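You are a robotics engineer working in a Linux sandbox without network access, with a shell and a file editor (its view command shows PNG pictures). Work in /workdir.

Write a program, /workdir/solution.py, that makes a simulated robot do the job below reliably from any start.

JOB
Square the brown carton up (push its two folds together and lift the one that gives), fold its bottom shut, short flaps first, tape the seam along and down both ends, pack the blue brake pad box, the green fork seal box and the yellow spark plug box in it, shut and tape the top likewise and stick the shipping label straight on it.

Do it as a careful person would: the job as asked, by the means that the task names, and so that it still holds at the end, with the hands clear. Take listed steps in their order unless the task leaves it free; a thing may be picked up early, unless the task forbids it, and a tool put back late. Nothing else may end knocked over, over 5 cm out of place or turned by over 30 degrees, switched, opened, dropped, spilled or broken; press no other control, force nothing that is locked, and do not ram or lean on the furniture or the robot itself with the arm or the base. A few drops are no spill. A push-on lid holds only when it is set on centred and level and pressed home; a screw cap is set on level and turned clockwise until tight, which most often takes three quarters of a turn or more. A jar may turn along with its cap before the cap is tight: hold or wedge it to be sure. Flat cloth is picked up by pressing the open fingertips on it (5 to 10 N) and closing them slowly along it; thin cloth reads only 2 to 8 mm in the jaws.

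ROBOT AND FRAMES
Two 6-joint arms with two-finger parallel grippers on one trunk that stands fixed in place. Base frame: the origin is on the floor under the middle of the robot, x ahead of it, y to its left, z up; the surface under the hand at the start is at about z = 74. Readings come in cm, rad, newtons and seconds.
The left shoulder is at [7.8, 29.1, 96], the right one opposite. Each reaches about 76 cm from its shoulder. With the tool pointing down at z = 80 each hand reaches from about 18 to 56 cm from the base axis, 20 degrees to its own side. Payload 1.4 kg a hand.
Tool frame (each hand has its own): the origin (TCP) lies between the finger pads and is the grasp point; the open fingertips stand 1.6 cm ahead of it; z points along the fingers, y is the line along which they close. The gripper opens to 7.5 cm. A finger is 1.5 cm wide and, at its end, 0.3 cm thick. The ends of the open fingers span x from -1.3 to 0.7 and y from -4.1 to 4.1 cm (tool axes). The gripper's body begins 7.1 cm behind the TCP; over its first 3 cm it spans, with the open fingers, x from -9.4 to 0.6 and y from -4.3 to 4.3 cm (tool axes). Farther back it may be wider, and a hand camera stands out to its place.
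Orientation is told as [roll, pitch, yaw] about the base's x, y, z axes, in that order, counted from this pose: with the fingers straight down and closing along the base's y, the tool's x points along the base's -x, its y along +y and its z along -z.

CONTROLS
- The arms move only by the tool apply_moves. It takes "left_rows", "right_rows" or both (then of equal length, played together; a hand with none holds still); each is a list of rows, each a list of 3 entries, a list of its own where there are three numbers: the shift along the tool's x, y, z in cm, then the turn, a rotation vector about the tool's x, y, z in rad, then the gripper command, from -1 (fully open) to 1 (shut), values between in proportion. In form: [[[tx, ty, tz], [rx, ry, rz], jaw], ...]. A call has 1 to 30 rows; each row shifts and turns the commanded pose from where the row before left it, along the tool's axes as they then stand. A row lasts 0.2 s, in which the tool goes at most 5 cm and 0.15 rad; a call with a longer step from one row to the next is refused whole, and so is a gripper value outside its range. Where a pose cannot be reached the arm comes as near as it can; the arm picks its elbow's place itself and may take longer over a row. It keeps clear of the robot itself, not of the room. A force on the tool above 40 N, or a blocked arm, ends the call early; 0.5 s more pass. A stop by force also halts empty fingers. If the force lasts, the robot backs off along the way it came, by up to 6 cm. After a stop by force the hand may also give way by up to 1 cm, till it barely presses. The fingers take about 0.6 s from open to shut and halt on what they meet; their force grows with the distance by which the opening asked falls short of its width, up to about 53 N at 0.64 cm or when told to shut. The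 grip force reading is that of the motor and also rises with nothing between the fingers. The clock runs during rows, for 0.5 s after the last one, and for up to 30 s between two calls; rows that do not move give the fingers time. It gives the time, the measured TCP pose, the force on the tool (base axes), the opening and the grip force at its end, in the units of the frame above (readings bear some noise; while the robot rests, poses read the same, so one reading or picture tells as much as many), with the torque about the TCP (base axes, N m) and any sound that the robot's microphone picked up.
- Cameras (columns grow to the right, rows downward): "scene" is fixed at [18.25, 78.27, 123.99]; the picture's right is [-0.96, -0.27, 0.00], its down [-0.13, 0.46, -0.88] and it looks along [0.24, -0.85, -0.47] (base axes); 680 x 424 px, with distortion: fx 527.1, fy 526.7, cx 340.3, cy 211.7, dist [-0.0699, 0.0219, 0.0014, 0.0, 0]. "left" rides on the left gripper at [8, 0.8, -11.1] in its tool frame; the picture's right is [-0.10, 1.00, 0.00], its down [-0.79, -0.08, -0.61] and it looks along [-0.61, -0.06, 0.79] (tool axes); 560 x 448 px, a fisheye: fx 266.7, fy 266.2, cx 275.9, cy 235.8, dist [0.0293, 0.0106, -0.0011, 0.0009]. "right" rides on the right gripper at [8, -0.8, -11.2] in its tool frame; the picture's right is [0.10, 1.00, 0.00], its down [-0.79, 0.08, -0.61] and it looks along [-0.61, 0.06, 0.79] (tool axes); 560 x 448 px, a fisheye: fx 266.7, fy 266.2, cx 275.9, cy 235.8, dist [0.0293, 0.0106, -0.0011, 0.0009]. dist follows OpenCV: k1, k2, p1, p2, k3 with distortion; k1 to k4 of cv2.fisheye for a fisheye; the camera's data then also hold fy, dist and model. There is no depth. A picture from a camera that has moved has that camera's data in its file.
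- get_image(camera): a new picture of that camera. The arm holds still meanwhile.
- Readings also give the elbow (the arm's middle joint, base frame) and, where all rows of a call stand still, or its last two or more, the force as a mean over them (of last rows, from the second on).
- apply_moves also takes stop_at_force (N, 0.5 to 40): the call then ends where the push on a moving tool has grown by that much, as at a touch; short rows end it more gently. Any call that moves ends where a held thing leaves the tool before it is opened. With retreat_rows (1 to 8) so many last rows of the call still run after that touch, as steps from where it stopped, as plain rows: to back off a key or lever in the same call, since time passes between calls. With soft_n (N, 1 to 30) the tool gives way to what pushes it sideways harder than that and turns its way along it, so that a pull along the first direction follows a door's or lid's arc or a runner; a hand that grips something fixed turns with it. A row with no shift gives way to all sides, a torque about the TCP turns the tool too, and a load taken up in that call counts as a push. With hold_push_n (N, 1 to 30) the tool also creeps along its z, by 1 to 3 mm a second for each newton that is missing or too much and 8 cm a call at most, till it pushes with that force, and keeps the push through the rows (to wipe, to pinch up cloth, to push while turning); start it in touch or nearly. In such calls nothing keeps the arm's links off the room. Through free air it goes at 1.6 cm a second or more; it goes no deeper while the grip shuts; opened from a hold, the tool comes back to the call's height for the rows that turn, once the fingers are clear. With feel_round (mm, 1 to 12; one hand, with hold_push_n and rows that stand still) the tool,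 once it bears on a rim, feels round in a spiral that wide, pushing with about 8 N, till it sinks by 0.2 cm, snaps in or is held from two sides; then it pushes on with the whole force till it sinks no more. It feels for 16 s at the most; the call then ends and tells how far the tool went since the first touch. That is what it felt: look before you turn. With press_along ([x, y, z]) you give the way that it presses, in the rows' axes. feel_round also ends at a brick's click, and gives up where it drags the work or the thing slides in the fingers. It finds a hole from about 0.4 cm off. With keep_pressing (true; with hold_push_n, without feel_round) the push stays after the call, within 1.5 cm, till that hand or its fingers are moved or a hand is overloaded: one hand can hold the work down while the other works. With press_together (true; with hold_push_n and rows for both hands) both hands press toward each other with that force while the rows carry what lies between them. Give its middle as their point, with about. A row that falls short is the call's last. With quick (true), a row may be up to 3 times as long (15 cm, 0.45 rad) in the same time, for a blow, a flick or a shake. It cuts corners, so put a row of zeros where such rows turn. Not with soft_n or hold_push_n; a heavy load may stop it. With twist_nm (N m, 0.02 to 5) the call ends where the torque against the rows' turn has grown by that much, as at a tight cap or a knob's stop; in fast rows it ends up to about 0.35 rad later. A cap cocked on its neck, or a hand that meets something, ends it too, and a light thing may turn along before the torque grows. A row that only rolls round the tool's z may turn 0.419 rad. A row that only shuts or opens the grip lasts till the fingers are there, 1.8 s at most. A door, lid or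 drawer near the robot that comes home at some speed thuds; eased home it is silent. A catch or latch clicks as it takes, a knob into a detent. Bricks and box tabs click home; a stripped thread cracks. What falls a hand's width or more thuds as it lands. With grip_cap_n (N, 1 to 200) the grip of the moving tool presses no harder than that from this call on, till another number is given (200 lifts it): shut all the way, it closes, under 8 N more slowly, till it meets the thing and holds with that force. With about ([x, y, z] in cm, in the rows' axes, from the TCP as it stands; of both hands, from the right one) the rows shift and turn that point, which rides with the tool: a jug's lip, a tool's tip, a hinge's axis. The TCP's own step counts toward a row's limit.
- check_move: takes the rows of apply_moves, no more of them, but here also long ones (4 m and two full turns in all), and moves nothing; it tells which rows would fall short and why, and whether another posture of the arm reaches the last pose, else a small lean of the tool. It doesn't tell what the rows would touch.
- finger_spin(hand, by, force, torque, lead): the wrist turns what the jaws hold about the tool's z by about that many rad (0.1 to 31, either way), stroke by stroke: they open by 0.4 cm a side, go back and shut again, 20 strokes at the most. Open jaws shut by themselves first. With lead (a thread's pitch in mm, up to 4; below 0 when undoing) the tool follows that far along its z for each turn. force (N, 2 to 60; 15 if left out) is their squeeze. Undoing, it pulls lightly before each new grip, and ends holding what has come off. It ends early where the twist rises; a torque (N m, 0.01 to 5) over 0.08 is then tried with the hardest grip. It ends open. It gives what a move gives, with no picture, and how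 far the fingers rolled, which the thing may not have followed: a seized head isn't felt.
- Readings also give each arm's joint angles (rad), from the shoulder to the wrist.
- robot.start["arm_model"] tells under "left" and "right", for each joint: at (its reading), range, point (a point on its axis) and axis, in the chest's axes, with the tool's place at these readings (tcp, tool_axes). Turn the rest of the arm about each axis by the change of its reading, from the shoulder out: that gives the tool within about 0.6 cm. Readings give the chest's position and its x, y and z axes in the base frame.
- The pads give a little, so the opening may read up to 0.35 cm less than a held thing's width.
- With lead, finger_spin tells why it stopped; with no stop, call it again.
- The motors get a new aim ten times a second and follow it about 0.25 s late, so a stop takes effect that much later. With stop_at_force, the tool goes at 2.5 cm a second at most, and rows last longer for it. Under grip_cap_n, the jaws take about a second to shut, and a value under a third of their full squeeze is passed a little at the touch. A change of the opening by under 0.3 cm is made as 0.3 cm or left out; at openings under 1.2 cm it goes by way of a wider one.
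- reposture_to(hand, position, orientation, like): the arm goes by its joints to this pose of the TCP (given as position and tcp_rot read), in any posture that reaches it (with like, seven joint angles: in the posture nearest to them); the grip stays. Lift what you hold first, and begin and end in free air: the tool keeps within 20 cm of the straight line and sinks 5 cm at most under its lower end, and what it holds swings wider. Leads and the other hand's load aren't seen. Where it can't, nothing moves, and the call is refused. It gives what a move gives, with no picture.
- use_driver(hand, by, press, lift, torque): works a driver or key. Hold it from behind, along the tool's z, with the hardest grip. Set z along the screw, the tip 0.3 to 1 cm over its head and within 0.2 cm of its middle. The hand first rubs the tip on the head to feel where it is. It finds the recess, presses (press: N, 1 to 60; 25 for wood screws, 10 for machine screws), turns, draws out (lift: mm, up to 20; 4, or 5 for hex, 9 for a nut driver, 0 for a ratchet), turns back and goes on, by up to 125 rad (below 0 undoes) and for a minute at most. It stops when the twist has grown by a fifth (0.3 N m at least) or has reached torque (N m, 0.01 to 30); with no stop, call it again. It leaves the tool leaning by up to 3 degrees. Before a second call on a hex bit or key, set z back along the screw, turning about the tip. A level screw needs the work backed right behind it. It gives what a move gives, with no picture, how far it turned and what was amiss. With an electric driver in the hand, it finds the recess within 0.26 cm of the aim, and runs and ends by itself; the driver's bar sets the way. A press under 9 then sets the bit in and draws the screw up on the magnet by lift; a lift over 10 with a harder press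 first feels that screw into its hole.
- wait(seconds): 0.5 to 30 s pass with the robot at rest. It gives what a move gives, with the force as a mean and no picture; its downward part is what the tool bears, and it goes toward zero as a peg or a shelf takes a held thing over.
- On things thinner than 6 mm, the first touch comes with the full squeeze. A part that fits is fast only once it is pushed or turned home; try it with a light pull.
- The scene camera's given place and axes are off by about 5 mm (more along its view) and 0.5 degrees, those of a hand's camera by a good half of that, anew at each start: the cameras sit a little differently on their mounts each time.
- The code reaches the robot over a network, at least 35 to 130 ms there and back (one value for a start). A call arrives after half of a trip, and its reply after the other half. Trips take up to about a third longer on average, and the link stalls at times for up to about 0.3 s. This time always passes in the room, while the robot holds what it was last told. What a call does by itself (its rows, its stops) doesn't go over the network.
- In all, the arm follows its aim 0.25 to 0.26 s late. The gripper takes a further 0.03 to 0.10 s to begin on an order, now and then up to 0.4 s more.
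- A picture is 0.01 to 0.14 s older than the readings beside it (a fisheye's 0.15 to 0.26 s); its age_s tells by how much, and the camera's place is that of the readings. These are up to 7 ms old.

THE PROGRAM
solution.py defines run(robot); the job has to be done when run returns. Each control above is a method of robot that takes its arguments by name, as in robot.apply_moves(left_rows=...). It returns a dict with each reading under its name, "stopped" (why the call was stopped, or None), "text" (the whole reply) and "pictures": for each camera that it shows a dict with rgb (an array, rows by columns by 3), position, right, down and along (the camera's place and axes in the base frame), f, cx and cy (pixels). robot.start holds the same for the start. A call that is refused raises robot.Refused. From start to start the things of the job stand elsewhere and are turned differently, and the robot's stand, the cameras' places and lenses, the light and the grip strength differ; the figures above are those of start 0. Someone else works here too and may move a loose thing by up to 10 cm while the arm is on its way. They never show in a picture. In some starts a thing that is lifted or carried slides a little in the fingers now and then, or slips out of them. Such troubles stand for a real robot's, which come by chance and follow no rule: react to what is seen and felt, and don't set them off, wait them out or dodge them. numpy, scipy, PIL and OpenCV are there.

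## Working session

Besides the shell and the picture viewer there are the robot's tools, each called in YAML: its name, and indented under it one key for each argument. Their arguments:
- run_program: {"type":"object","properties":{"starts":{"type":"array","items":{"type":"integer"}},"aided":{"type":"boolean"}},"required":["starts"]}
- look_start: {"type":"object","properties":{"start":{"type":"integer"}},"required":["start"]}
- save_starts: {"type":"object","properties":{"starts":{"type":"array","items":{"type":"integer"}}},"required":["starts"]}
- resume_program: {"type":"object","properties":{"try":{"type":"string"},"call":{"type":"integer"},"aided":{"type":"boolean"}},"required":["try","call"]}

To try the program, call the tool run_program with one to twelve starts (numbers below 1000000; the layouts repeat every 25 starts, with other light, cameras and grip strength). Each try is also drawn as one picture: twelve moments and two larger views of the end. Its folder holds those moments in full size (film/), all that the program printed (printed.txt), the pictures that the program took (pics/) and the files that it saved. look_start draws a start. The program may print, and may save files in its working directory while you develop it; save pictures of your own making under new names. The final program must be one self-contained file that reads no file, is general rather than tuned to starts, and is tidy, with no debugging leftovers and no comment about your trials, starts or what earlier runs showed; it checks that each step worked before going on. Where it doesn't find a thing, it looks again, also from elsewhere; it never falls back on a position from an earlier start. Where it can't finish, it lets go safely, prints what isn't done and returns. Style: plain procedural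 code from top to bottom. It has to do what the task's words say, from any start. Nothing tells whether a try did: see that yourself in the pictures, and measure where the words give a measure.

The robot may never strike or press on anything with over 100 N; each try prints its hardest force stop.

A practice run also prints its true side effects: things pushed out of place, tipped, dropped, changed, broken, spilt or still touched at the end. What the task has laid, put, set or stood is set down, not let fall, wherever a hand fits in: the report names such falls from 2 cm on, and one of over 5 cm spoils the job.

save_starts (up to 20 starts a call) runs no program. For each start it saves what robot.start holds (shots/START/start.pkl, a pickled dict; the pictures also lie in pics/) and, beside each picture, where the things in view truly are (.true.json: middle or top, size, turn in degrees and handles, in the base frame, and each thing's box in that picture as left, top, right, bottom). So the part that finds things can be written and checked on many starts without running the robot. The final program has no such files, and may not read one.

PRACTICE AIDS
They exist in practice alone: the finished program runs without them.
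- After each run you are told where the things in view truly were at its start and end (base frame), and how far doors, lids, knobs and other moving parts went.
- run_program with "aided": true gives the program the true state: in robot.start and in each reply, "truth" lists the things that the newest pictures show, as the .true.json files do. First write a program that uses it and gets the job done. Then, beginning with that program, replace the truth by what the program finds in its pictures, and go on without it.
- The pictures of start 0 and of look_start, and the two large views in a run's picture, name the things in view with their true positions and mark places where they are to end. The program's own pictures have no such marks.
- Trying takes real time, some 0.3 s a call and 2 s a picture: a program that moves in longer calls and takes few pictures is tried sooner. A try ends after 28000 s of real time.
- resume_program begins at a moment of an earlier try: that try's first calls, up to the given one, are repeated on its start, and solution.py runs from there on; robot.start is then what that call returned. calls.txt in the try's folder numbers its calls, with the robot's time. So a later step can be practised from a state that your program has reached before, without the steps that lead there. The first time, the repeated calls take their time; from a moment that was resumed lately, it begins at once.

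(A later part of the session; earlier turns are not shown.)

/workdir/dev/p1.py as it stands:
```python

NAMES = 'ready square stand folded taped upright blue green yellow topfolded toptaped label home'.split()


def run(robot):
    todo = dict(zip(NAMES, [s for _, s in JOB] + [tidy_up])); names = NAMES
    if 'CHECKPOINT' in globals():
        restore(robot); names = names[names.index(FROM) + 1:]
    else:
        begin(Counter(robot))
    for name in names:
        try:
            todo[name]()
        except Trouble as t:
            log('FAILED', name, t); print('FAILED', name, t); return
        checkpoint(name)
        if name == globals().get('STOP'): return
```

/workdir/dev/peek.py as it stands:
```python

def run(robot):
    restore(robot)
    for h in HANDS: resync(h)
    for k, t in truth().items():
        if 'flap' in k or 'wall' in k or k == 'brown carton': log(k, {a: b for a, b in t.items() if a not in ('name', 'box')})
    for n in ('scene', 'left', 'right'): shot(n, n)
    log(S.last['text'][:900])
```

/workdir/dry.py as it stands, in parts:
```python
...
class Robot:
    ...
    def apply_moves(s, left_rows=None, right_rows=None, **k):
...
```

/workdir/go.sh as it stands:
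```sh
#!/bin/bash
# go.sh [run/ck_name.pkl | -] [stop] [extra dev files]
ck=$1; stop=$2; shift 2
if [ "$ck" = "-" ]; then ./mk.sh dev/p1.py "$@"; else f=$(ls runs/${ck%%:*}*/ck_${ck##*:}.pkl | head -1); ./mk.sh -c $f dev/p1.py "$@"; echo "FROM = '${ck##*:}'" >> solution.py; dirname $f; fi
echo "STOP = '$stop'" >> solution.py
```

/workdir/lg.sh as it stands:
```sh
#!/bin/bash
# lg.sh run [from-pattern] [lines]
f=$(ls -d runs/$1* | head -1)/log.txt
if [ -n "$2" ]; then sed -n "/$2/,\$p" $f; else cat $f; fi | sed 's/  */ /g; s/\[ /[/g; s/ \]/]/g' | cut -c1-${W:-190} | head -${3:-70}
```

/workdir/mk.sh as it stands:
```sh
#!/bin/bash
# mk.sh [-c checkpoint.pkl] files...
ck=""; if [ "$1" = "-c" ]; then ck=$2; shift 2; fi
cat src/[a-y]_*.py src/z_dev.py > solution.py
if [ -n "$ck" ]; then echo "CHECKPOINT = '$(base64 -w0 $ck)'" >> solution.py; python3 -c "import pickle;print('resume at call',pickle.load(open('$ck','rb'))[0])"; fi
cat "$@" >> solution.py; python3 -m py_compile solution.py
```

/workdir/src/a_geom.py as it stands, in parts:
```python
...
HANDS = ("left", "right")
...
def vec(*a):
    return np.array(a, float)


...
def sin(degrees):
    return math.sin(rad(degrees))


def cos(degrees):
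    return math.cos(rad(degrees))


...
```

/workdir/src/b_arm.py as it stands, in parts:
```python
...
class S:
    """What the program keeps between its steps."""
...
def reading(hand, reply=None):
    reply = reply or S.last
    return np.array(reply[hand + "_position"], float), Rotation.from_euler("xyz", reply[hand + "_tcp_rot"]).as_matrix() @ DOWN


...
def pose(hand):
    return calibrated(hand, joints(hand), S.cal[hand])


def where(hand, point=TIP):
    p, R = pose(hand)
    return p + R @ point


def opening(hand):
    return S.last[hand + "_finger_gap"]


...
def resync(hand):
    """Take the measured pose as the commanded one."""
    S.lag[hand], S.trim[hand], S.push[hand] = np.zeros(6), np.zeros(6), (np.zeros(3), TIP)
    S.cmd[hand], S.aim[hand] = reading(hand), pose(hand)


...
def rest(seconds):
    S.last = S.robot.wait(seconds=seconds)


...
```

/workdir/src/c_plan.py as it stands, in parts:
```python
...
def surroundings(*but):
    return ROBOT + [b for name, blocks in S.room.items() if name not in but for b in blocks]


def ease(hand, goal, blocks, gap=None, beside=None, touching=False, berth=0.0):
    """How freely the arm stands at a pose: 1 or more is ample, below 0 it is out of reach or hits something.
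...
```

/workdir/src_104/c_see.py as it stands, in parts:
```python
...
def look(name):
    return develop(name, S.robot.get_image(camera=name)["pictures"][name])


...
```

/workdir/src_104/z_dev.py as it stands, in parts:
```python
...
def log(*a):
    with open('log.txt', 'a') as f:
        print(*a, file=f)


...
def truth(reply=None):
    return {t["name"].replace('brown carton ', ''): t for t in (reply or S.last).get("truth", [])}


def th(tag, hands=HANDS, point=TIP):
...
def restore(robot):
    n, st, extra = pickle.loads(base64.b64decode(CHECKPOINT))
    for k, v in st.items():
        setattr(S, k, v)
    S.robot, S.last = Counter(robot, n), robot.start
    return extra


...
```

```bash
cd /workdir && cat > dev/slow.py <<'E'

_play = play
def play(paths, push=None, gap=None, lenient=0, **o):
    if S.thing['right'] == 'gun' and len(paths.get('right', [])) > 20 and not push:
        P = paths['right']
        for k in range(0, len(P), 3):
            _play(dict(right=P[k:k + 3]))
            T = truth().get('red tape gun', {})
            log('slow', k, len(P), where('right').round(1), 'gap', opening('right'), 'grip', S.last['right_grip_force'], np.round(S.last['right_contact_force']), 'ease', round(ease('right', pose('right'), surroundings(), berth=1.0), 2), T.get('centre'))
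            if k >= 15: look('scene'); look('right')
        raise SystemExit
    return _play(paths, push, gap, lenient, **o)
E
./go.sh 109_start307:folded taped dev/slow.py
```

```text
resume at call 342
runs/109_start307
```

resume_program:
  try: "109_start307"
  call: 342
  aided: true

```text
start 307: the program ran to its end; ended at 732 s after 78 calls; force stops 0; side effects: none; picture: runs/110_start307/film.png
truly, at the start (base frame, cm): brown carton middle [53.0, -17.0, 74.2], turned -90.0 degrees; blue brake pad box middle [45.7, 26.5, 75.8], turned 6.0 degrees; brown carton inside top [48.5, -17.0, 81.8], turned -90.0 degrees; green fork seal box middle [46.9, 11.7, 75.7], turned 5.0 degrees; yellow spark plug box middle [46.8, 19.1, 75.7], turned 7.0 degrees; shipping label middle [63.1, 6.1, 81.5], turned -107.0 degrees; orange spares tray middle [46.4, 19.1, 74.7], turned -84.0 degrees; brown carton left bottom flap middle [44.5, -13.5, 74.8], turned to 0.0 degrees (shut 90.0, open 0.0); brown carton front bottom flap middle [44.1, -17.0, 74.2], turned to 0.0 degrees (shut 90.0, open 0.0); brown carton left wall middle [53.0, -13.5, 74.8], turned to 2.0 degrees (shut 90.0, open 0.0); brown carton back bottom flap middle [44.1, -32.0, 75.1], turned to 0.0 degrees (shut 90.0, open 0.0); brown carton right bottom flap middle [44.5, -35.5, 74.4], turned to -0.0 degrees (shut 90.0, open 0.0); brown carton back wall middle [53.0, -32.0, 75.1], turned to 178.0 degrees (shut 90.0, open 0.0); label feeder middle [65.6, 5.3, 77.7], turned -107.0 degrees; brown carton left top flap middle [61.5, -13.5, 74.8], turned to 0.0 degrees (shut 90.0, open 0.0); brown carton right wall middle [53.0, -35.5, 74.4], turned to 2.0 degrees (shut 90.0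, open 0.0)
truly, at the end (base frame, cm): brown carton middle [41.4, -25.9, 86.6], turned -54.0 degrees; blue brake pad box middle [45.7, 26.5, 75.8], turned 6.0 degrees; brown carton inside top [47.6, -21.4, 91.1], turned -54.0 degrees; green fork seal box middle [46.9, 11.7, 75.7], turned 5.0 degrees; yellow spark plug box middle [46.8, 19.1, 75.7], turned 7.0 degrees; shipping label middle [63.1, 6.1, 81.5], turned -107.0 degrees; brown carton left bottom flap middle [43.4, -15.8, 91.0], turned to 94.7 degrees (shut 90.0, open 0.0); brown carton left wall middle [41.3, -12.6, 86.6], turned to 87.6 degrees (shut 90.0, open 0.0); brown carton back bottom flap middle [51.9, -19.0, 94.3], turned to 46.9 degrees (shut 90.0, open 0.0); brown carton front bottom flap middle [43.6, -24.3, 94.3], turned to 46.8 degrees (shut 90.0, open 0.0); brown carton back wall middle [54.2, -17.4, 86.6], turned to 92.4 degrees (shut 90.0, open 0.0); brown carton right bottom flap middle [52.2, -27.6, 91.2], turned to 92.4 degrees (shut 90.0, open 0.0); brown carton left top flap middle [41.3, -12.6, 78.2], turned to -0.0 degrees (shut 90.0, open 0.0); brown carton right wall middle [54.3, -30.7, 86.6], turned to 87.6 degrees (shut 90.0, open 0.0); brown carton back top flap middle [54.2, -17.4, 77.8], turned to 0.6 degrees (shut 90.0, open 0.0); brown carton front top flap middle [41.4, -25.9, 77.8], turned to 0.9 degrees (shut 90.0, open 0.0)
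truly, parts that move: brown carton left bottom flap turns from 90 (shut) to 0 (open) degrees: 0 at the start, 0 to 156 on the way, 94.7 at the end; brown carton front bottom flap turns from 90 (shut) to 0 (open) degrees: 0 at the start, -3 to 82.6 on the way, 46.8 at the end; brown carton left wall turns from 90 (shut) to 0 (open) degrees: 2 at the start, 2 to 135 on the way, 87.6 at the end; brown carton back bottom flap turns from 90 (shut) to 0 (open) degrees: 0 at the start, -1.5 to 82.8 on the way, 46.9 at the end; brown carton right bottom flap turns from 90 (shut) to 0 (open) degrees: -0 at the start, -0.1 to 152.7 on the way, 92.4 at the end; brown carton back wall turns from 90 (shut) to 0 (open) degrees: 178 at the start, 45 to 178 on the way, 92.4 at the end; brown carton left top flap turns from 90 (shut) to 0 (open) degrees: 0 at the start, 0 to 0 on the way, -0 at the end; brown carton right wall turns from 90 (shut) to 0 (open) degrees: 2 at the start, 2 to 135 on the way, 87.6 at the end
FAILED taped the tape gun was not found
```

```bash
cd /workdir; W=200 ./lg.sh 110_start307 "== tape" 24; ls runs | tail -3
```

```text
== tape 5.8
carton [0.01 -0.02 -0.13 91.78 47.96 48.3] [0.94 0.53 0.89] [0.99 0.92 0.99] err [0.19 -0.86 0.] spread 0.10 sq 87.6
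gun [58.93 -62.95 25.48] 0.81 0.67
gun again [-0.11 -0.34 -0.4] 0.7317073170731707
gun #361 [41.4, -25.9, 86.6] -54.0 90 bb=47 fb=47 lb=95 rb=92 ft=1 lw=88 R[40.2 -68.8 78.5] e[0.1 -0.2 0.1] F[0 0 -5] g2.2 d4.6/6
slow 0 39 [43.6 -67.9 83.6] gap 2.18 grip 50.6 [1. -2. -4.] ease 1.5 [46.9, -62.4, 84.5]
slow 3 39 [46.3 -66.8 88.7] gap 2.18 grip 50.8 [0. -1. -6.] ease 1.5 [48.2, -60.7, 88.9]
slow 6 39 [48.7 -65.2 94.3] gap 2.18 grip 50.9 [1. -0. -5.] ease 1.5 [49.5, -59.0, 93.4]
slow 9 39 [50.8 -63.3 100.2] gap 2.18 grip 50.5 [3. -3. -3.] ease 1.5 [50.6, -57.6, 98.1]
slow 12 39 [52.2 -60.9 105.2] gap 2.18 grip 51.1 [1. -0. -5.] ease 1.5 [51.2, -56.2, 101.9]
slow 15 39 [53.1 -58.5 111.6] gap 2.18 grip 51.0 [2. -2. -4.] ease 1.5 [52.0, -55.3, 107.3]
slow 18 39 [53.5 -55.5 116.5] gap 2.18 grip 51.2 [1. -0. -4.] ease 1.5 [52.6, -53.9, 111.8]
 !! 373 ['0.9/2', '0.5/2'] heard: thud | stopped in row 3 (right hand): the held thing left the tool; the commanded pose is now the measured one
regain left True 0.1/0
regain right True 0.1/0
TROUBLE a move was stopped in row 3 (right hand): the held thing left the tool; the commanded pose is now the measured one
== tape 5.8
carton [0.01 -0.02 0.23 91.83 48.17 47.95] [0.94 0.64 0.87] [0.99 0.93 0.99] err [0.2 -0.87 0.] spread 0.08 sq 87.6
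gun [44.68 -39.44 106.99] 0.66 0.25
gun [50.57 -40.17 94.73] 0.68 0.44
gun [50.26 -39.73 96.] 0.74 0.46
REACH right [-0.7 1.44 0.24 1.75 1.34 0.7] [49.12 -59.46 82.9]
TROUBLE a place is out of the right hand's reach
== tape 5.8
109_start314
109_start315
110_start307
```

```bash
cd /workdir && cat > dev/slow.py <<'E'

_play = play
def play(paths, push=None, gap=None, lenient=0, **o):
    if len(paths) == 2 and push and gap and 'right' in gap and lenient == 1:
        n = len(paths['left']); f0 = {h: S.push[h][0] for h in HANDS}; g0 = S.gap['right']
        for k in range(n):
            t = (k + 1) / n
            _play({h: [paths[h][k]] for h in HANDS}, {h: f0[h] + t * (push[h] - f0[h]) for h in HANDS}, dict(right=g0 + t * (gap['right'] - g0)))
            a = th('s%d' % k)
            if gap['right'] > 1.4 and k % 2: [look(c) for c in S.cal]
            if a < 60 or gap['right'] > 4: raise SystemExit
        return
    return _play(paths, push, gap, lenient, **o)
E
./go.sh 109_start312:stand folded dev/slow.py
```

```text
resume at call 183
runs/109_start312
```

resume_program:
  try: "109_start312"
  call: 183
  aided: true

```text
start 312: the program ran to its end; ended at 443 s after 82 calls; force stops 0; side effects: pc carton left bottom is still touched; pc carton right bottom is still touched; picture: runs/111_start312/film.png
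truly, at the start (base frame, cm): brown carton middle [48.0, -7.0, 74.2], turned -90.0 degrees; blue brake pad box middle [42.0, 28.5, 75.8], turned 0.0 degrees; brown carton inside top [43.5, -7.0, 81.8], turned -90.0 degrees; green fork seal box middle [41.7, 13.6, 75.7], turned -1.0 degrees; yellow spark plug box middle [42.4, 21.0, 75.7], turned 1.0 degrees; shipping label middle [55.1, 20.9, 81.5], turned -91.0 degrees; orange spares tray middle [42.0, 21.0, 74.7], turned -90.0 degrees; brown carton left bottom flap middle [39.5, -3.5, 74.8], turned to 0.0 degrees (shut 90.0, open 0.0); brown carton front bottom flap middle [39.1, -7.0, 74.2], turned to 0.0 degrees (shut 90.0, open 0.0); brown carton back bottom flap middle [39.1, -22.0, 75.1], turned to 0.0 degrees (shut 90.0, open 0.0); label feeder middle [57.7, 20.8, 77.7], turned -91.0 degrees; brown carton left wall middle [48.0, -3.5, 74.8], turned to 2.0 degrees (shut 90.0, open 0.0); brown carton right bottom flap middle [39.5, -25.5, 74.4], turned to -0.0 degrees (shut 90.0, open 0.0); brown carton back wall middle [48.0, -22.0, 75.1], turned to 178.0 degrees (shut 90.0, open 0.0); brown carton right wall middle [48.0, -25.5, 74.4], turned to 2.0 degrees (shut 90.0, open 0.0); brown carton left top flap middle [56.5, -3.5, 74.8], turned to 0.0 degrees (shut 90.0, open 0.0)
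truly, at the end (base frame, cm): brown carton middle [40.2, -26.5, 86.6], turned -55.0 degrees; blue brake pad box middle [42.0, 28.5, 75.8], turned 0.0 degrees; green fork seal box middle [41.7, 13.6, 75.7], turned -1.0 degrees; yellow spark plug box middle [42.4, 21.0, 75.7], turned 1.0 degrees; shipping label middle [55.1, 20.9, 81.5], turned -91.0 degrees; brown carton left bottom flap middle [41.4, -15.3, 94.5], turned to 34.2 degrees (shut 90.0, open 0.0); brown carton right bottom flap middle [52.4, -30.5, 94.9], turned to 22.1 degrees (shut 90.0, open 0.0); brown carton front bottom flap middle [40.2, -26.5, 95.5], turned to -0.1 degrees (shut 90.0, open 0.0); brown carton left wall middle [40.4, -13.4, 86.6], turned to 85.4 degrees (shut 90.0, open 0.0); brown carton right wall middle [53.2, -31.7, 86.6], turned to 85.4 degrees (shut 90.0, open 0.0); brown carton back bottom flap middle [53.4, -18.7, 95.5], turned to 0.0 degrees (shut 90.0, open 0.0); brown carton back wall middle [53.4, -18.7, 86.6], turned to 94.6 degrees (shut 90.0, open 0.0); brown carton left top flap middle [40.4, -13.4, 78.2], turned to 0.0 degrees (shut 90.0, open 0.0); brown carton right top flap middle [53.2, -31.7, 78.2], turned to -0.0 degrees (shut 90.0, open 0.0); brown carton front top flap middle [40.2, -26.5, 77.8], turned to 0.1 degrees (shut 90.0, open 0.0); red tape gun middle [42.5, -56.2, 76.9], turned 23.0 degrees
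truly, parts that move: brown carton left bottom flap turns from 90 (shut) to 0 (open) degrees: 0 at the start, 0 to 34.2 on the way, 34.2 at the end; brown carton front bottom flap turns from 90 (shut) to 0 (open) degrees: 0 at the start, -0.1 to 0.1 on the way, -0.1 at the end; brown carton back bottom flap turns from 90 (shut) to 0 (open) degrees: 0 at the start, 0 to 0 on the way, 0 at the end; brown carton left wall turns from 90 (shut) to 0 (open) degrees: 2 at the start, 2 to 132.8 on the way, 85.4 at the end; brown carton right bottom flap turns from 90 (shut) to 0 (open) degrees: -0 at the start, -0 to 22.1 on the way, 22.1 at the end; brown carton back wall turns from 90 (shut) to 0 (open) degrees: 178 at the start, 47.2 to 178 on the way, 94.6 at the end; brown carton right wall turns from 90 (shut) to 0 (open) degrees: 2 at the start, 2 to 132.8 on the way, 85.4 at the end; brown carton left top flap turns from 90 (shut) to 0 (open) degrees: 0 at the start, 0 to 0 on the way, 0 at the end
```

```bash
cd /workdir && W=230 ./lg.sh 111_start312 "plan fold" 28; cat cv.py | head -30; python3 cv.py 111_start312 | tail -14 | cut -c1-100
```

```text
plan fold a short flap 1.0 -15:[9, -5, 61] 30:[9, -5, 61] 50:[9, -5, 61] 70:[9, -5, 61] 100:[9, -5, 61] 125:[9, -5, 59]
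plan fold a short flap 0.8 -15:[17, 15] 40:[17, 8] 65:[16, 8] 90:[13, 9] 123:[11, 10] 152:[11, 10]
carton [-0.07 0.06 -0.57 89.37] [0.74 0.65 0.92] [0.99 0.98 0.99] err [-0.77 -0.18 0.] spread 0.07 sq 89.6
s0 #234 [40.3, -26.7, 86.6] -54.0 90 bt=2 lw=88 L[36.5 -14.5 96.7] e[0.2 0. 0.4] F[-3 3 0] g0.1 d0.7/1 R[50.8 -34.5 96.9] e[-0.4 0.6 0.1] F[3 -1 2] g1.6 d0.8/1
s1 #235 [40.1, -26.5, 86.6] -54.0 90 rb=1 bt=1 lw=87 L[36.8 -14.8 97.] e[0.2 -0.1 0.6] F[-3 2 0] g0.1 d0.8/1 R[50.7 -34.3 96.8] e[-0.3 0.5 -0.1] F[5 -2 2] g1.6 d1.1/1
s2 #239 [40.1, -26.4, 86.6] -54.0 90 lb=3 rb=3 bt=1 lw=87 L[36.9 -15. 96.9] e[0.1 -0.1 0.4] F[-4 4 1] g0.1 d0.6/1 R[50.6 -34.1 96.8] e[-0.2 0.4 -0.1] F[5 -2 1] g1.6 d1.5/1
s3 #240 [40.1, -26.4, 86.6] -54.0 90 lb=7 rb=7 bt=1 lw=87 L[37.1 -15.3 96.9] e[0. -0.1 0.3] F[-5 5 -1] g0.1 d0.6/0 R[50.3 -33.8 96.8] e[-0.2 0.5 -0.2] F[6 -4 0] g1.6 d1.8/2
a0 #243 [40.1, -26.4, 86.6] -54.0 90 lb=7 rb=7 bt=1 lw=87 L[37.1 -15.3 96.9] e[0. -0.1 0.3] F[-5 5 -1] g0.1 d0.6/0 R[50.3 -33.8 96.8] e[-0.2 0.5 -0.2] F[6 -4 0] g1.6 d1.8/2
s0 #244 [40.2, -26.5, 86.6] -55.0 90 lb=8 rb=7 bt=1 lw=87 L[37.4 -15.4 96.9] e[0.1 -0.1 0.2] F[-4 4 0] g0.1 d0.7/1 R[50.3 -33.8 96.8] e[-0.1 0.2 -0.1] F[6 -4 1] g1.6 d2.1/2
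s1 #245 [40.2, -26.5, 86.6] -55.0 90 lb=11 rb=9 bt=1 lw=87 L[37.5 -15.6 96.9] e[-0. -0.1 0.1] F[-3 4 0] g0.1 d0.7/1 R[50.2 -33.7 96.8] e[0. 0. -0.2] F[6 -5 2] g1.6 d2.2/3
s2 #249 [40.2, -26.5, 86.6] -55.0 90 lb=13 rb=10 bt=1 lw=87 L[37.6 -15.8 96.8] e[-0.1 -0.1 0.] F[-5 5 1] g0.1 d0.7/1 R[50.1 -33.6 96.8] e[0.2 -0.1 -0.1] F[5 -3 1] g1.6 d2.3/4
s3 #250 [40.2, -26.5, 86.6] -55.0 90 lb=14 rb=11 bt=1 lw=87 L[38. -15.9 97.] e[0.1 0.1 0.2] F[-4 7 0] g0.1 d0.7/1 R[50.1 -33.5 96.8] e[0.3 -0.3 -0.1] F[7 -4 2] g1.6 d2.4/4
a12 #253 [40.2, -26.5, 86.6] -55.0 90 lb=14 rb=11 bt=1 lw=87 L[38. -15.9 97.] e[0.1 0.1 0.2] F[-4 7 0] g0.1 d0.7/1 R[50.1 -33.5 96.8] e[0.3 -0.3 -0.1] F[7 -4 2] g1.6 d2.4/4
s0 #254 [40.2, -26.5, 86.6] -55.0 90 lb=17 rb=12 lw=86 L[38.2 -16.2 97.] e[0. 0.1 0.2] F[-4 6 1] g0.1 d0.8/1 R[50.1 -33.6 96.7] e[0.4 -0.5 0.] F[6 -5 2] g1.9 d2.6/4
s1 #255 [40.2, -26.5, 86.6] -55.0 90 lb=20 rb=13 lw=86 L[38.4 -16.4 97.] e[-0. 0.1 0.2] F[-4 6 2] g0.1 d1.0/1 R[50.1 -33.6 96.7] e[0.6 -0.7 0.1] F[6 -5 3] g2.1 d2.8/5
s2 #259 [40.2, -26.5, 86.6] -55.0 90 lb=23 rb=14 bt=1 lw=86 L[38.6 -16.7 96.8] e[-0.1 0.1 0.1] F[-4 6 2] g0.1 d1.1/1 R[50.1 -33.7 96.7] e[0.7 -0.8 0.2] F[7 -5 3] g2.5 d2.9/5
s3 #260 [40.2, -26.5, 86.6] -55.0 90 lb=27 rb=16 bt=1 lw=85 L[38.8 -16.9 96.6] e[-0.1 0.1 0.] F[-4 5 2] g0.1 d1.1/1 R[50. -33.7 96.6] e[0.8 -1. 0.4] F[7 -4 4] g2.8 d3.0/6
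s4 #264 [40.2, -26.5, 86.6] -55.0 90 lb=31 rb=19 lw=85 L[39. -17.2 96.5] e[-0.1 0.1 -0.1] F[-4 6 1] g0.1 d1.3/2 R[49.9 -33.6 96.5] e[0.8 -1. 0.4] F[5 -4 2] g3.1 d2.9/6
a30 #264 [40.2, -26.5, 86.6] -55.0 90 lb=31 rb=19 lw=85 L[39. -17.2 96.5] e[-0.1 0.1 -0.1] F[-4 6 1] g0.1 d1.3/2 R[49.9 -33.6 96.5] e[0.8 -1. 0.4] F[5 -4 2] g3.1 d2.9/6
s0 #265 [40.2, -26.5, 86.6] -55.0 90 lb=34 rb=22 lw=85 L[39.2 -17.5 96.3] e[-0.2 0.1 -0.1] F[-5 5 2] g0.1 d1.4/2 R[49.9 -33.4 96.4] e[0.8 -0.9 0.5] F[4 -5 4] g3.4 d3.1/7
exec(open('/workdir/L.py').read())
import sys
C=cams_of(sys.argv[1]); print([(k,c['name']) for k,c in C.items()])
ims=[cv2.resize(full(C[int(k)])['rgb'][:,:,::-1],(560,448)) for k in sys.argv[2:]]
while len(ims)%3: ims.append(0*ims[0])
if ims: cv2.imwrite('/workdir/v/a.png',np.vstack([np.hstack(ims[i:i+3]) for i in range(0,len(ims),3)]))
[(187, 'scene'), (188, 'left'), (189, 'right'), (199, 'scene'), (200, 'left'), (201, 'right'), (221,
```

```bash
cd /workdir && W=170 ./lg.sh 105_start312 "checkpoint stand" 30; grep -h "^a30 \|^a12 \|^a52 " runs/109_start3{07,08,11,14,15}/log.txt runs/105_start3{11,14}/log.txt runs/100*/log.txt | grep -v "bb=90\|bb=89" | grep "lb=" | sed 's/  */ /g; s/L\[[^]]*\]//; s/R\[[^]]*\]//; s/.*\] -\([0-9]*\).0 90/\1/' | grep -c .; grep -h "^a30 " runs/1{00,05,09}*/log.txt | sed 's/  */ /g; s/\[ /[/g; s/L\[[^]]*\]//; s/R\[[^]]*\]//' | cut -c1-170
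```

```text
checkpoint stand call 185
== push_short_flaps 152
carton [-0.06 -0.02 -0.11 90.2 1.62 0.5 0.22] [0.91 0.67 0.94] [0.97 0.97 1.] err [-0.66 -0.12 0.] spread 0.04 sq 89.4
decide pinch a flap [48.99 -6.92] 1.0
decide pinch a flap [29.85 3.15] 1.0
carton [-0.19 -0.06 0.14 89.7] [0.88 0.83 0.88] [0.97 0.98 0.99] err [-0.85 -0.18 0.] spread 0.08 sq 89.4
pinch #213 [37.0, -17.9, 86.7] -88.0 90 bt=1 lw=89 L[36. -12.7 97.2] e[0. -0.1 0.4] F[-1 1 0] g0.3 d0.5/1 R[48.5 -28.9 96.] e[0.2 -0. 0.] F[3 2 1] g0.3 d0.5/1
over #214 [40.4, -27.5, 87.5] -55.0 91 bt=1 lw=89 L[36.4 -23. 97.9] e[-0.1 -0.2 0.4] F[-1 2 0] g0.3 d1.3/1 R[55.8 -30. 96.8] e[0.1 -0.2 0.1] F[3 0 1] g0.3 d0.4/1
set #217 [40.5, -27.6, 87.5] -55.0 90 bt=1 lw=90 L[36.6 -23.1 97.9] e[0. -0.3 0.4] F[0 0 2] g0.3 d2.7/4 R[55.9 -29.9 96.8] e[0.1 -0.1 0.] F[-2 0 -1] g0.3 d0.6/2
down #218 [40.4, -27.3, 86.8] -55.0 90 bt=1 lw=90 L[36.5 -23. 97.2] e[-0. -0.2 0.4] F[-1 -1 2] g0.3 d1.7/2 R[55.9 -29.8 96.] e[0.2 -0. -0.] F[3 0 2] g0.3 d0.1/1
free #220 [40.3, -27.4, 86.6] -55.0 90 fb=1 bt=1 lw=90 L[36.8 -22.9 101.] e[0.2 -0.1 0.2] F[-3 6 -2] g3.0 d1.3/2 R[55.9 -29.8 100.2] e[0.1 -0.1 0.2] F[-6 1 -2] g3.0 d0.8/
carton [-0.11 -0.23 0.65 90.44 0.46 0.74 2.92] [0.78 0.68 0.95] [0.95 0.98 0.99] err [-0.69 -0.23 0.] spread 0.05 sq 89.6
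plan fold a short flap 1.0 -15:[9, -5, 62] 30:[9, -5, 62] 50:[9, -5, 62] 70:[9, -5, 62] 100:[9, -5, 62] 125:[8, -5, 60]
plan fold a short flap 0.9 -15:[18, 16] 40:[17, 8] 65:[16, 8] 90:[13, 9] 123:[11, 10] 152:[11, 11]
carton [0.08 -0.9 4.38 91.96] [0.6 0.96 0.78] [0.98 0.99 0.98] err [-0.93 -0.23 0.] spread 0.14 sq 88.9
TROUBLE the carton has moved
== push_short_flaps 152
carton [-0.85 -0.38 0.82 95.73 50. -0.4 3.99] [0.85 0.62 0.91] [0.98 0.98 1.] err [-0.56 -0.05 0.] spread 0.03 sq 84.8
plan fold a short flap 1.0 -15:[-26, 7, 18] 30:[-26, 7, 18] 50:[-26, 7, 18] 70:[-26, 7, 18] 100:[-26, 7, 18] 125:[-26, 7, 21]
plan fold a short flap 0.87 -15:[15, 4] 40:[15, 4] 65:[13, 5] 90:[13, 5] 123:[13, 5] 152:[6, 5]
carton [-0.24 -0.03 1.51 96.39] [0.83 0.21 0.75] [0.99 0.98 0.99] err [-0.8 -0.13 0.] spread 0.16 sq 84.8
a0 #257 [39.4, -28.8, 86.7] -49.0 90 fb=1 lb=14 rb=9 bt=1 ft=1 lw=84 L[38.8 -22.8 98.1] e[1. -0.7 2.1] F[-2 4 6] g0.0 d6.4/10 R[50.1 -35. 96.9] e[-0.2 0.2 -0.1] F[6 -3 2]
a12 #258 [37.9, -26.5, 86.7] -51.0 90 fb=1 lb=3 rb=6 bt=1 ft=1 lw=82 L[39. -22.9 96.1] e[0.8 -0.3 0.7] F[-3 3 4] g0.0 d4.7/8 R[48.8 -33.6 96.7] e[-0.8 0.8 -0.1] F[5 -2 3]
a30 #259 [37.3, -25.6, 86.6] -51.0 90 lb=9 rb=7 bt=1 ft=1 lw=78 L[39.2 -23.3 95.4] e[0.7 -0.3 1.1] F[-4 4 5] g0.0 d5.1/7 R[48.6 -33.7 95.9] e[-0.5 0.1 -0.2] F[-1 -2 2] g3
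a52 #260 [36.3, -23.3, 86.6] -53.0 90 lb=4 rb=6 bt=1 ft=1 lw=76 L[38.3 -22.2 90.4] e[-0.4 1.1 -2.7] F[-4 6 1] g0.0 d1.4/2 R[48.2 -33. 93.9] e[-0.7 0.2 -0.5] F[-3 -1 0] g5
a75 #261 [36.2, -23.2, 86.6] -53.0 90 bb=-1 lb=8 rb=14 ft=1 lw=76 L[38.4 -22.2 89.8] e[-0.3 1.1 -1.9] F[-3 5 2] g0.0 d2.3/3 R[49.2 -33.2 92.5] e[-0.1 0.2 0.3] F[1 -1 7] g
a90 #262 [36.2, -23.2, 86.6] -53.0 90 bb=-1 lb=9 rb=13 ft=1 lw=76 L[38.3 -22. 89.4] e[-0.3 1.2 -1.4] F[-4 6 2] g0.0 d2.8/4 R[49.9 -33.7 91.] e[0.6 -0.3 0.1] F[1 -2 5] g7.
a125 #263 [36.2, -23.2, 86.6] -53.0 90 bb=-1 lb=10 rb=13 ft=1 lw=76 L[37.9 -21.4 88.5] e[-0.3 1.1 -0.4] F[-2 6 4] g0.0 d3.7/5 R[49.9 -33.8 90.8] e[0.6 -0.3 -0.] F[0 -2 3]
k106 #264 [36.2, -23.2, 86.6] -53.0 90 bb=-2 lb=10 rb=17 ft=1 lw=76 L[37.9 -21.3 88.4] e[-0.3 1.2 -0.5] F[-2 6 4] g0.0 d3.5/5 R[50.1 -33.8 89.5] e[0.9 -0.5 0.] F[4 -3 5] 
k123 #265 [36.3, -23.2, 86.6] -53.0 90 bb=-2 lb=10 rb=17 ft=1 lw=76 L[37.9 -21.3 88.3] e[-0.3 1.2 -0.5] F[-2 5 4] g0.0 d3.5/4 R[50.2 -33.9 87.9] e[0.9 -0.4 -0.1] F[0 -2 4
24
a30 #261 [40.2, -28.2, 86.6] -54.0 90 fb=-1 lb=32 rb=25 bt=1 lw=88  e[-0. -0.1 0.6] F[-4 6 2] g0.0 d2.1/3  e[0.8 -0.4 0.8] F[5 -5 5] g3.3 d2.5/5
a30 #230 [39.3, -26.6, 86.6] -55.0 90 fb=-1 lb=32 rb=20 bt=1 lw=87  e[-0.1 -0.2 0.8] F[-3 6 2] g0.0 d1.9/3  e[1. -0.8 0.4] F[4 -4 4] g3.3 d2.9/6
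a30 #232 [39.8, -27.9, 86.6] -54.0 90 fb=1 lb=33 rb=26 ft=1 lw=87  e[0.1 -0.1 0.5] F[-5 5 2] g0.0 d1.8/3  e[0.8 -0.3 0.7] F[6 -5 4] g3.3 d2.5/5
a30 #259 [37.3, -25.6, 86.6] -51.0 90 lb=9 rb=7 bt=1 ft=1 lw=78  e[0.7 -0.3 1.1] F[-4 4 5] g0.0 d5.1/7  e[-0.5 0.1 -0.2] F[-1 -2 2] g3.4 d2.0/5
a30 #356 [37.8, -23.2, 87.1] -56.0 90 bb=-1 fb=-1 lb=17 rb=12 bt=-1 ft=1 lw=86  e[0.7 -0.6 1.9] F[-2 2 7] g0.0 d7.0/12  e[0.2 -0. 0.5] F[2 -2 2] g3.5 d2.1/5
a30 #219 [40.4, -27.3, 86.6] -52.0 90 fb=-2 lb=27 rb=18 ft=1 lw=80  e[0.2 0.2 0.2] F[-4 6 2] g0.0 d1.5/2  e[1.1 -1.1 0.6] F[6 -6 4] g3.2 d3.3/6
a30 #227 [41.2, -26.2, 86.6] -54.0 90 lb=31 rb=15 bt=1 lw=86  e[0.1 -0.2 0.7] F[-4 5 2] g0.0 d1.9/3  e[0.8 -1. 0.3] F[7 -6 3] g3.1 d3.0/5
a30 #238 [39.9, -27.1, 86.6] -55.0 90 lb=30 rb=23 ft=1 lw=88  e[-0.1 -0.2 0.5] F[-4 4 2] g0.0 d1.8/3  e[0.9 -0.7 0.5] F[6 -4 4] g3.1 d2.8/5
a30 #747 [52.5, -18.2, 79.2] -57.0 90 rb=90 ft=1 lt=29 rt=26 lw=88  e[-0.2 -0.1 0.4] F[-3 6 2] g0.0 d1.7/2  e[0.5 -0.4 0.4] F[6 -4 3] g3.1 d2.2/4
a30 #240 [39.1, -27.2, 86.6] -55.0 90 lb=31 rb=22 ft=1 lw=87  e[0.1 -0.1 0.4] F[-4 5 2] g0.0 d1.7/3  e[0.8 -0.8 0.5] F[6 -6 4] g3.1 d2.8/5
a30 #233 [35.0, -27.2, 86.6] -27.0 90 bb=-3 fb=-2 lb=2 rb=6 lw=46  e[0.3 0.3 -0.9] F[-4 3 0] g0.0 d0.5/1  e[-0. 0.4 0.3] F[5 -2 2] g3.1 d1.7/3
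a30 #220 [40.7, -27.3, 86.6] -56.0 90 lb=30 rb=18 ft=1 lw=87  e[0.1 -0.1 0.5] F[-5 5 1] g0.0 d1.8/3  e[0.9 -1.1 0.4] F[7 -5 2] g3.0 d3.1/5
a30 #744 [53.2, -18.3, 79.2] -57.0 90 bb=90 lb=90 rb=90 bt=-1 lt=29 rt=22 lw=88  e[0. -0.2 0.7] F[-5 5 3] g0.0 d1.7/3  e[0.6 -0.6 0.4] F[6 -4 3] g3.1 d2.4/4
a30 #233 [41.5, -26.8, 86.6] -54.0 90 lb=33 rb=18 bt=1 lw=87  e[0.1 -0.2 0.6] F[-4 5 1] g0.0 d1.8/3  e[0.9 -0.8 0.4] F[6 -5 4] g3.1 d3.0/5
a30 #739 [54.0, -17.7, 79.2] -56.0 90 bb=90 rb=90 bt=-1 ft=1 lt=30 rt=24 lw=87  e[-0. -0.2 0.5] F[-5 5 2] g0.0 d1.6/3  e[0.5 -0.7 0.2] F[6 -3 3] g3.1 d2.5/4
```

```bash
cd /workdir && ./mk.sh -c runs/109_start312/ck_stand.pkl dev/peek.py
```

```text
resume at call 183
```

resume_program:
  try: "109_start312"
  call: 232

```text
start 312: the program ran to its end; ended at 426 s after 3 calls; force stops 0; side effects: pc carton left bottom is still touched; pc carton right bottom is still touched; picture: runs/112_start312/film.png
truly, at the start (base frame, cm): brown carton middle [48.0, -7.0, 74.2], turned -90.0 degrees; blue brake pad box middle [42.0, 28.5, 75.8], turned 0.0 degrees; brown carton inside top [43.5, -7.0, 81.8], turned -90.0 degrees; green fork seal box middle [41.7, 13.6, 75.7], turned -1.0 degrees; yellow spark plug box middle [42.4, 21.0, 75.7], turned 1.0 degrees; shipping label middle [55.1, 20.9, 81.5], turned -91.0 degrees; orange spares tray middle [42.0, 21.0, 74.7], turned -90.0 degrees; brown carton left bottom flap middle [39.5, -3.5, 74.8], turned to 0.0 degrees (shut 90.0, open 0.0); brown carton front bottom flap middle [39.1, -7.0, 74.2], turned to 0.0 degrees (shut 90.0, open 0.0); brown carton back bottom flap middle [39.1, -22.0, 75.1], turned to 0.0 degrees (shut 90.0, open 0.0); label feeder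 middle [57.7, 20.8, 77.7], turned -91.0 degrees; brown carton left wall middle [48.0, -3.5, 74.8], turned to 2.0 degrees (shut 90.0, open 0.0); brown carton right bottom flap middle [39.5, -25.5, 74.4], turned to -0.0 degrees (shut 90.0, open 0.0); brown carton back wall middle [48.0, -22.0, 75.1], turned to 178.0 degrees (shut 90.0, open 0.0); brown carton right wall middle [48.0, -25.5, 74.4], turned to 2.0 degrees (shut 90.0, open 0.0); brown carton left top flap middle [56.5, -3.5, 74.8], turned to 0.0 degrees (shut 90.0, open 0.0)
truly, at the end (base frame, cm): brown carton middle [40.0, -26.4, 86.6], turned -55.0 degrees; blue brake pad box middle [42.0, 28.5, 75.8], turned 0.0 degrees; green fork seal box middle [41.7, 13.6, 75.7], turned -1.0 degrees; yellow spark plug box middle [42.4, 21.0, 75.7], turned 1.0 degrees; shipping label middle [55.1, 20.9, 81.5], turned -91.0 degrees; brown carton left bottom flap middle [40.7, -14.1, 95.0], turned to 13.6 degrees (shut 90.0, open 0.0); brown carton right bottom flap middle [52.7, -30.9, 95.1], turned to 12.2 degrees (shut 90.0, open 0.0); brown carton left wall middle [40.2, -13.3, 86.6], turned to 85.3 degrees (shut 90.0, open 0.0); brown carton front bottom flap middle [40.1, -26.3, 95.5], turned to 0.3 degrees (shut 90.0, open 0.0); brown carton right wall middle [53.1, -31.6, 86.6], turned to 85.3 degrees (shut 90.0, open 0.0); brown carton back bottom flap middle [53.3, -18.5, 95.5], turned to 0.0 degrees (shut 90.0, open 0.0); brown carton left top flap middle [40.2, -13.3, 78.2], turned to 0.0 degrees (shut 90.0, open 0.0); brown carton back wall middle [53.3, -18.5, 86.6], turned to 94.7 degrees (shut 90.0, open 0.0); brown carton right top flap middle [53.1, -31.6, 78.2], turned to -0.0 degrees (shut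 90.0, open 0.0); brown carton front top flap middle [40.1, -26.3, 77.8], turned to 0.1 degrees (shut 90.0, open 0.0); red tape gun middle [42.5, -56.2, 76.9], turned 23.0 degrees
truly, parts that move: brown carton left bottom flap turns from 90 (shut) to 0 (open) degrees: 0 at the start, 0 to 13.8 on the way, 13.6 at the end; brown carton front bottom flap turns from 90 (shut) to 0 (open) degrees: 0 at the start, -0.3 to 0.5 on the way, 0.3 at the end; brown carton back bottom flap turns from 90 (shut) to 0 (open) degrees: 0 at the start, 0 to 0 on the way, 0 at the end; brown carton left wall turns from 90 (shut) to 0 (open) degrees: 2 at the start, 2 to 89.5 on the way, 85.3 at the end; brown carton right bottom flap turns from 90 (shut) to 0 (open) degrees: -0 at the start, -0 to 12.2 on the way, 12.2 at the end; brown carton back wall turns from 90 (shut) to 0 (open) degrees: 178 at the start, 90.5 to 178 on the way, 94.7 at the end; brown carton right wall turns from 90 (shut) to 0 (open) degrees: 2 at the start, 2 to 89.5 on the way, 85.3 at the end; brown carton left top flap turns from 90 (shut) to 0 (open) degrees: 0 at the start, 0 to 0 on the way, 0 at the end
```

resume_program:
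  try: "109_start312"
  call: 233

```text
start 312: the program ran to its end; ended at 428 s after 3 calls; force stops 0; side effects: pc carton back bottom is still touched; pc carton right bottom is still touched; picture: runs/113_start312/film.png
truly, at the start (base frame, cm): brown carton middle [48.0, -7.0, 74.2], turned -90.0 degrees; blue brake pad box middle [42.0, 28.5, 75.8], turned 0.0 degrees; brown carton inside top [43.5, -7.0, 81.8], turned -90.0 degrees; green fork seal box middle [41.7, 13.6, 75.7], turned -1.0 degrees; yellow spark plug box middle [42.4, 21.0, 75.7], turned 1.0 degrees; shipping label middle [55.1, 20.9, 81.5], turned -91.0 degrees; orange spares tray middle [42.0, 21.0, 74.7], turned -90.0 degrees; brown carton left bottom flap middle [39.5, -3.5, 74.8], turned to 0.0 degrees (shut 90.0, open 0.0); brown carton front bottom flap middle [39.1, -7.0, 74.2], turned to 0.0 degrees (shut 90.0, open 0.0); brown carton back bottom flap middle [39.1, -22.0, 75.1], turned to 0.0 degrees (shut 90.0, open 0.0); label feeder middle [57.7, 20.8, 77.7], turned -91.0 degrees; brown carton left wall middle [48.0, -3.5, 74.8], turned to 2.0 degrees (shut 90.0, open 0.0); brown carton right bottom flap middle [39.5, -25.5, 74.4], turned to -0.0 degrees (shut 90.0, open 0.0); brown carton back wall middle [48.0, -22.0, 75.1], turned to 178.0 degrees (shut 90.0, open 0.0); brown carton right wall middle [48.0, -25.5, 74.4], turned to 2.0 degrees (shut 90.0, open 0.0); brown carton left top flap middle [56.5, -3.5, 74.8], turned to 0.0 degrees (shut 90.0, open 0.0)
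truly, at the end (base frame, cm): brown carton middle [34.8, -27.1, 86.6], turned -27.0 degrees; blue brake pad box middle [42.0, 28.5, 75.8], turned 0.0 degrees; brown carton inside top [38.3, -20.3, 91.1], turned -27.0 degrees; green fork seal box middle [41.7, 13.6, 75.7], turned -1.0 degrees; yellow spark plug box middle [42.4, 21.0, 75.7], turned 1.0 degrees; shipping label middle [55.1, 20.9, 81.5], turned -91.0 degrees; brown carton right bottom flap middle [51.7, -29.2, 95.1], turned to 5.8 degrees (shut 90.0, open 0.0); brown carton left bottom flap middle [32.1, -19.5, 95.1], turned to 1.7 degrees (shut 90.0, open 0.0); brown carton back bottom flap middle [49.2, -21.7, 95.5], turned to -2.2 degrees (shut 90.0, open 0.0); brown carton right wall middle [51.9, -29.6, 86.6], turned to 46.2 degrees (shut 90.0, open 0.0); brown carton left wall middle [32.1, -19.4, 86.6], turned to 46.2 degrees (shut 90.0, open 0.0); brown carton front bottom flap middle [34.8, -27.2, 95.5], turned to -1.5 degrees (shut 90.0, open 0.0); brown carton back wall middle [49.1, -21.8, 86.6], turned to 133.8 degrees (shut 90.0, open 0.0); brown carton left top flap middle [32.1, -19.4, 78.2], turned to -0.0 degrees (shut 90.0, open 0.0); brown carton right top flap middle [51.9, -29.6, 78.2], turned to -0.0 degrees (shut 90.0, open 0.0); brown carton back top flap middle [49.1, -21.8, 77.8], turned to 0.6 degrees (shut 90.0, open 0.0)
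truly, parts that move: brown carton left bottom flap turns from 90 (shut) to 0 (open) degrees: 0 at the start, 0 to 13.8 on the way, 1.7 at the end; brown carton front bottom flap turns from 90 (shut) to 0 (open) degrees: 0 at the start, -1.5 to 0.3 on the way, -1.5 at the end; brown carton back bottom flap turns from 90 (shut) to 0 (open) degrees: 0 at the start, -2.6 to 0 on the way, -2.2 at the end; brown carton left wall turns from 90 (shut) to 0 (open) degrees: 2 at the start, 2 to 85.3 on the way, 46.2 at the end; brown carton right bottom flap turns from 90 (shut) to 0 (open) degrees: -0 at the start, -0 to 12.2 on the way, 5.8 at the end; brown carton back wall turns from 90 (shut) to 0 (open) degrees: 178 at the start, 94.7 to 178 on the way, 133.8 at the end; brown carton right wall turns from 90 (shut) to 0 (open) degrees: 2 at the start, 2 to 85.3 on the way, 46.2 at the end; brown carton left top flap turns from 90 (shut) to 0 (open) degrees: 0 at the start, 0 to 0 on the way, -0 at the end
```

```bash
cd /workdir && python3 -c "
import cv2,numpy as np,glob
rows=[]
for r in ('112','113'):
    d=glob.glob('runs/'+r+'_*')[0]
    rows.append(np.hstack([cv2.resize(cv2.imread(d+'/p_'+n+'.png'),(560,448)) for n in ('scene','left','right')]))
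cv2.imwrite('v/a.png',np.vstack(rows))"
```

```text
(no output)
```

View /workdir/v/a.png

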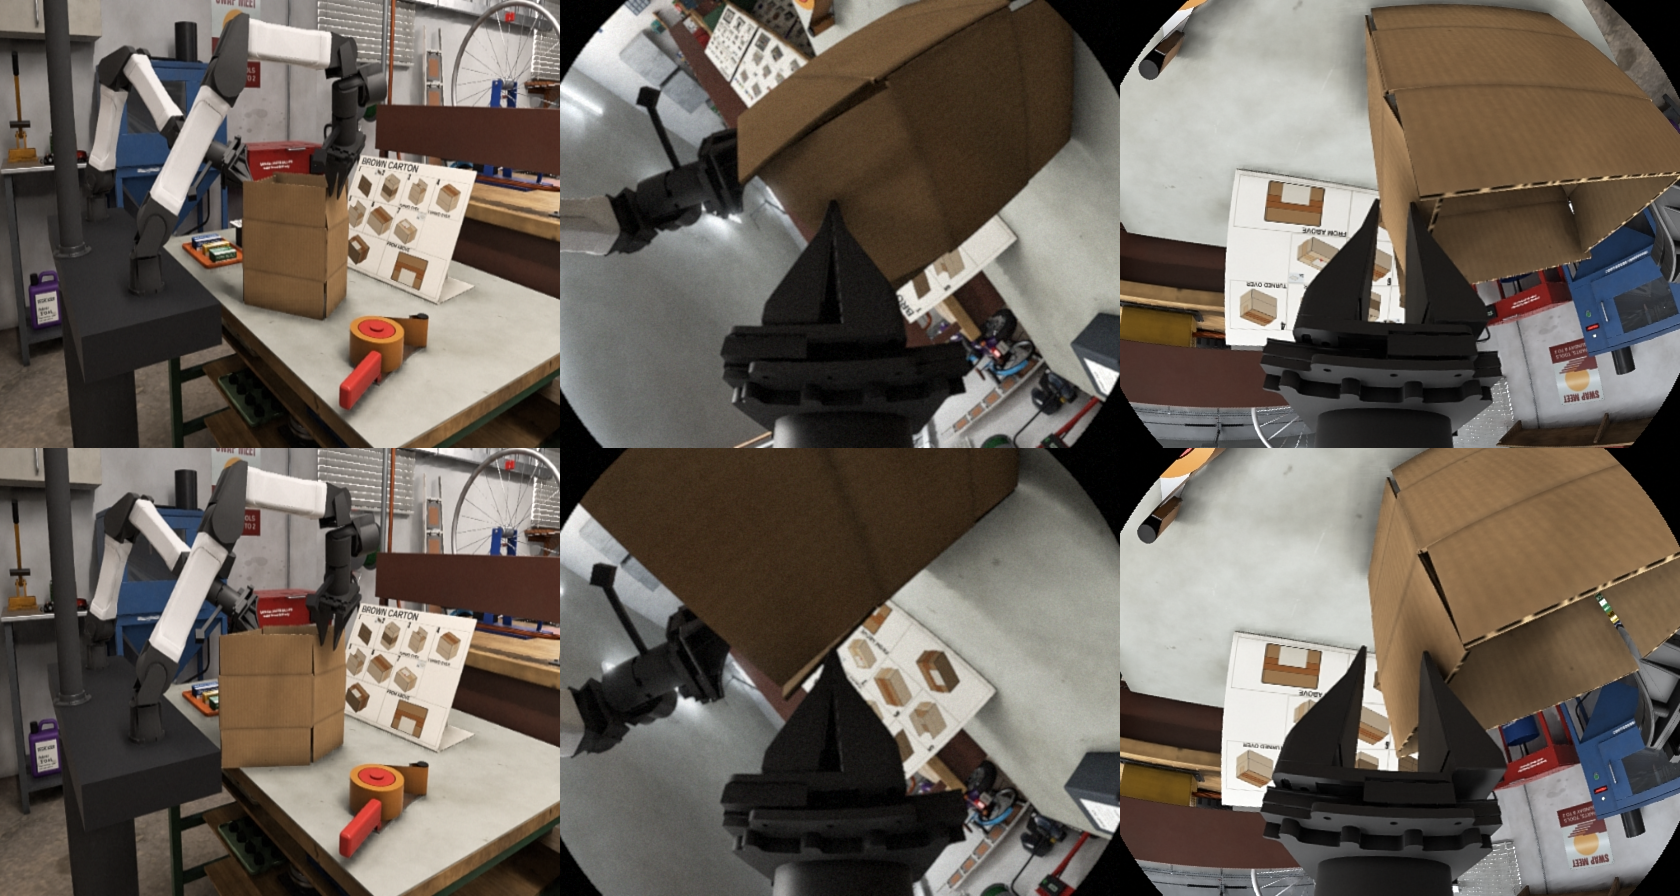

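```bash
cd /workdir && cat > dev/fric.py <<'E'

def run(robot):
    restore(robot)
    for h in HANDS: resync(h)
    def go(tag, n, **ways):
        rows = {}
        for h, w in ways.items():
            R = reading(h)[1]
            rows[h + '_rows'] = [[(R.T @ vec(*w) / n).tolist(), [0, 0, 0], 1.0 if h == 'left' else 1 - 2 * 1.6 / 7.5]] * n
        S.last = S.robot.apply_moves(**rows); th(tag)
    rest(3); th('wait')
    along, lat = vec(cos(-55), sin(-55), 0), vec(cos(35), sin(35), 0)
    for k in range(5): go('near%d' % k, 3, left=-0.8 * lat)
    for k in range(10): go('far%d' % k, 3, left=0.8 * lat)
E
./mk.sh -c runs/109_start312/ck_stand.pkl dev/fric.py
```

```text
resume at call 183
```

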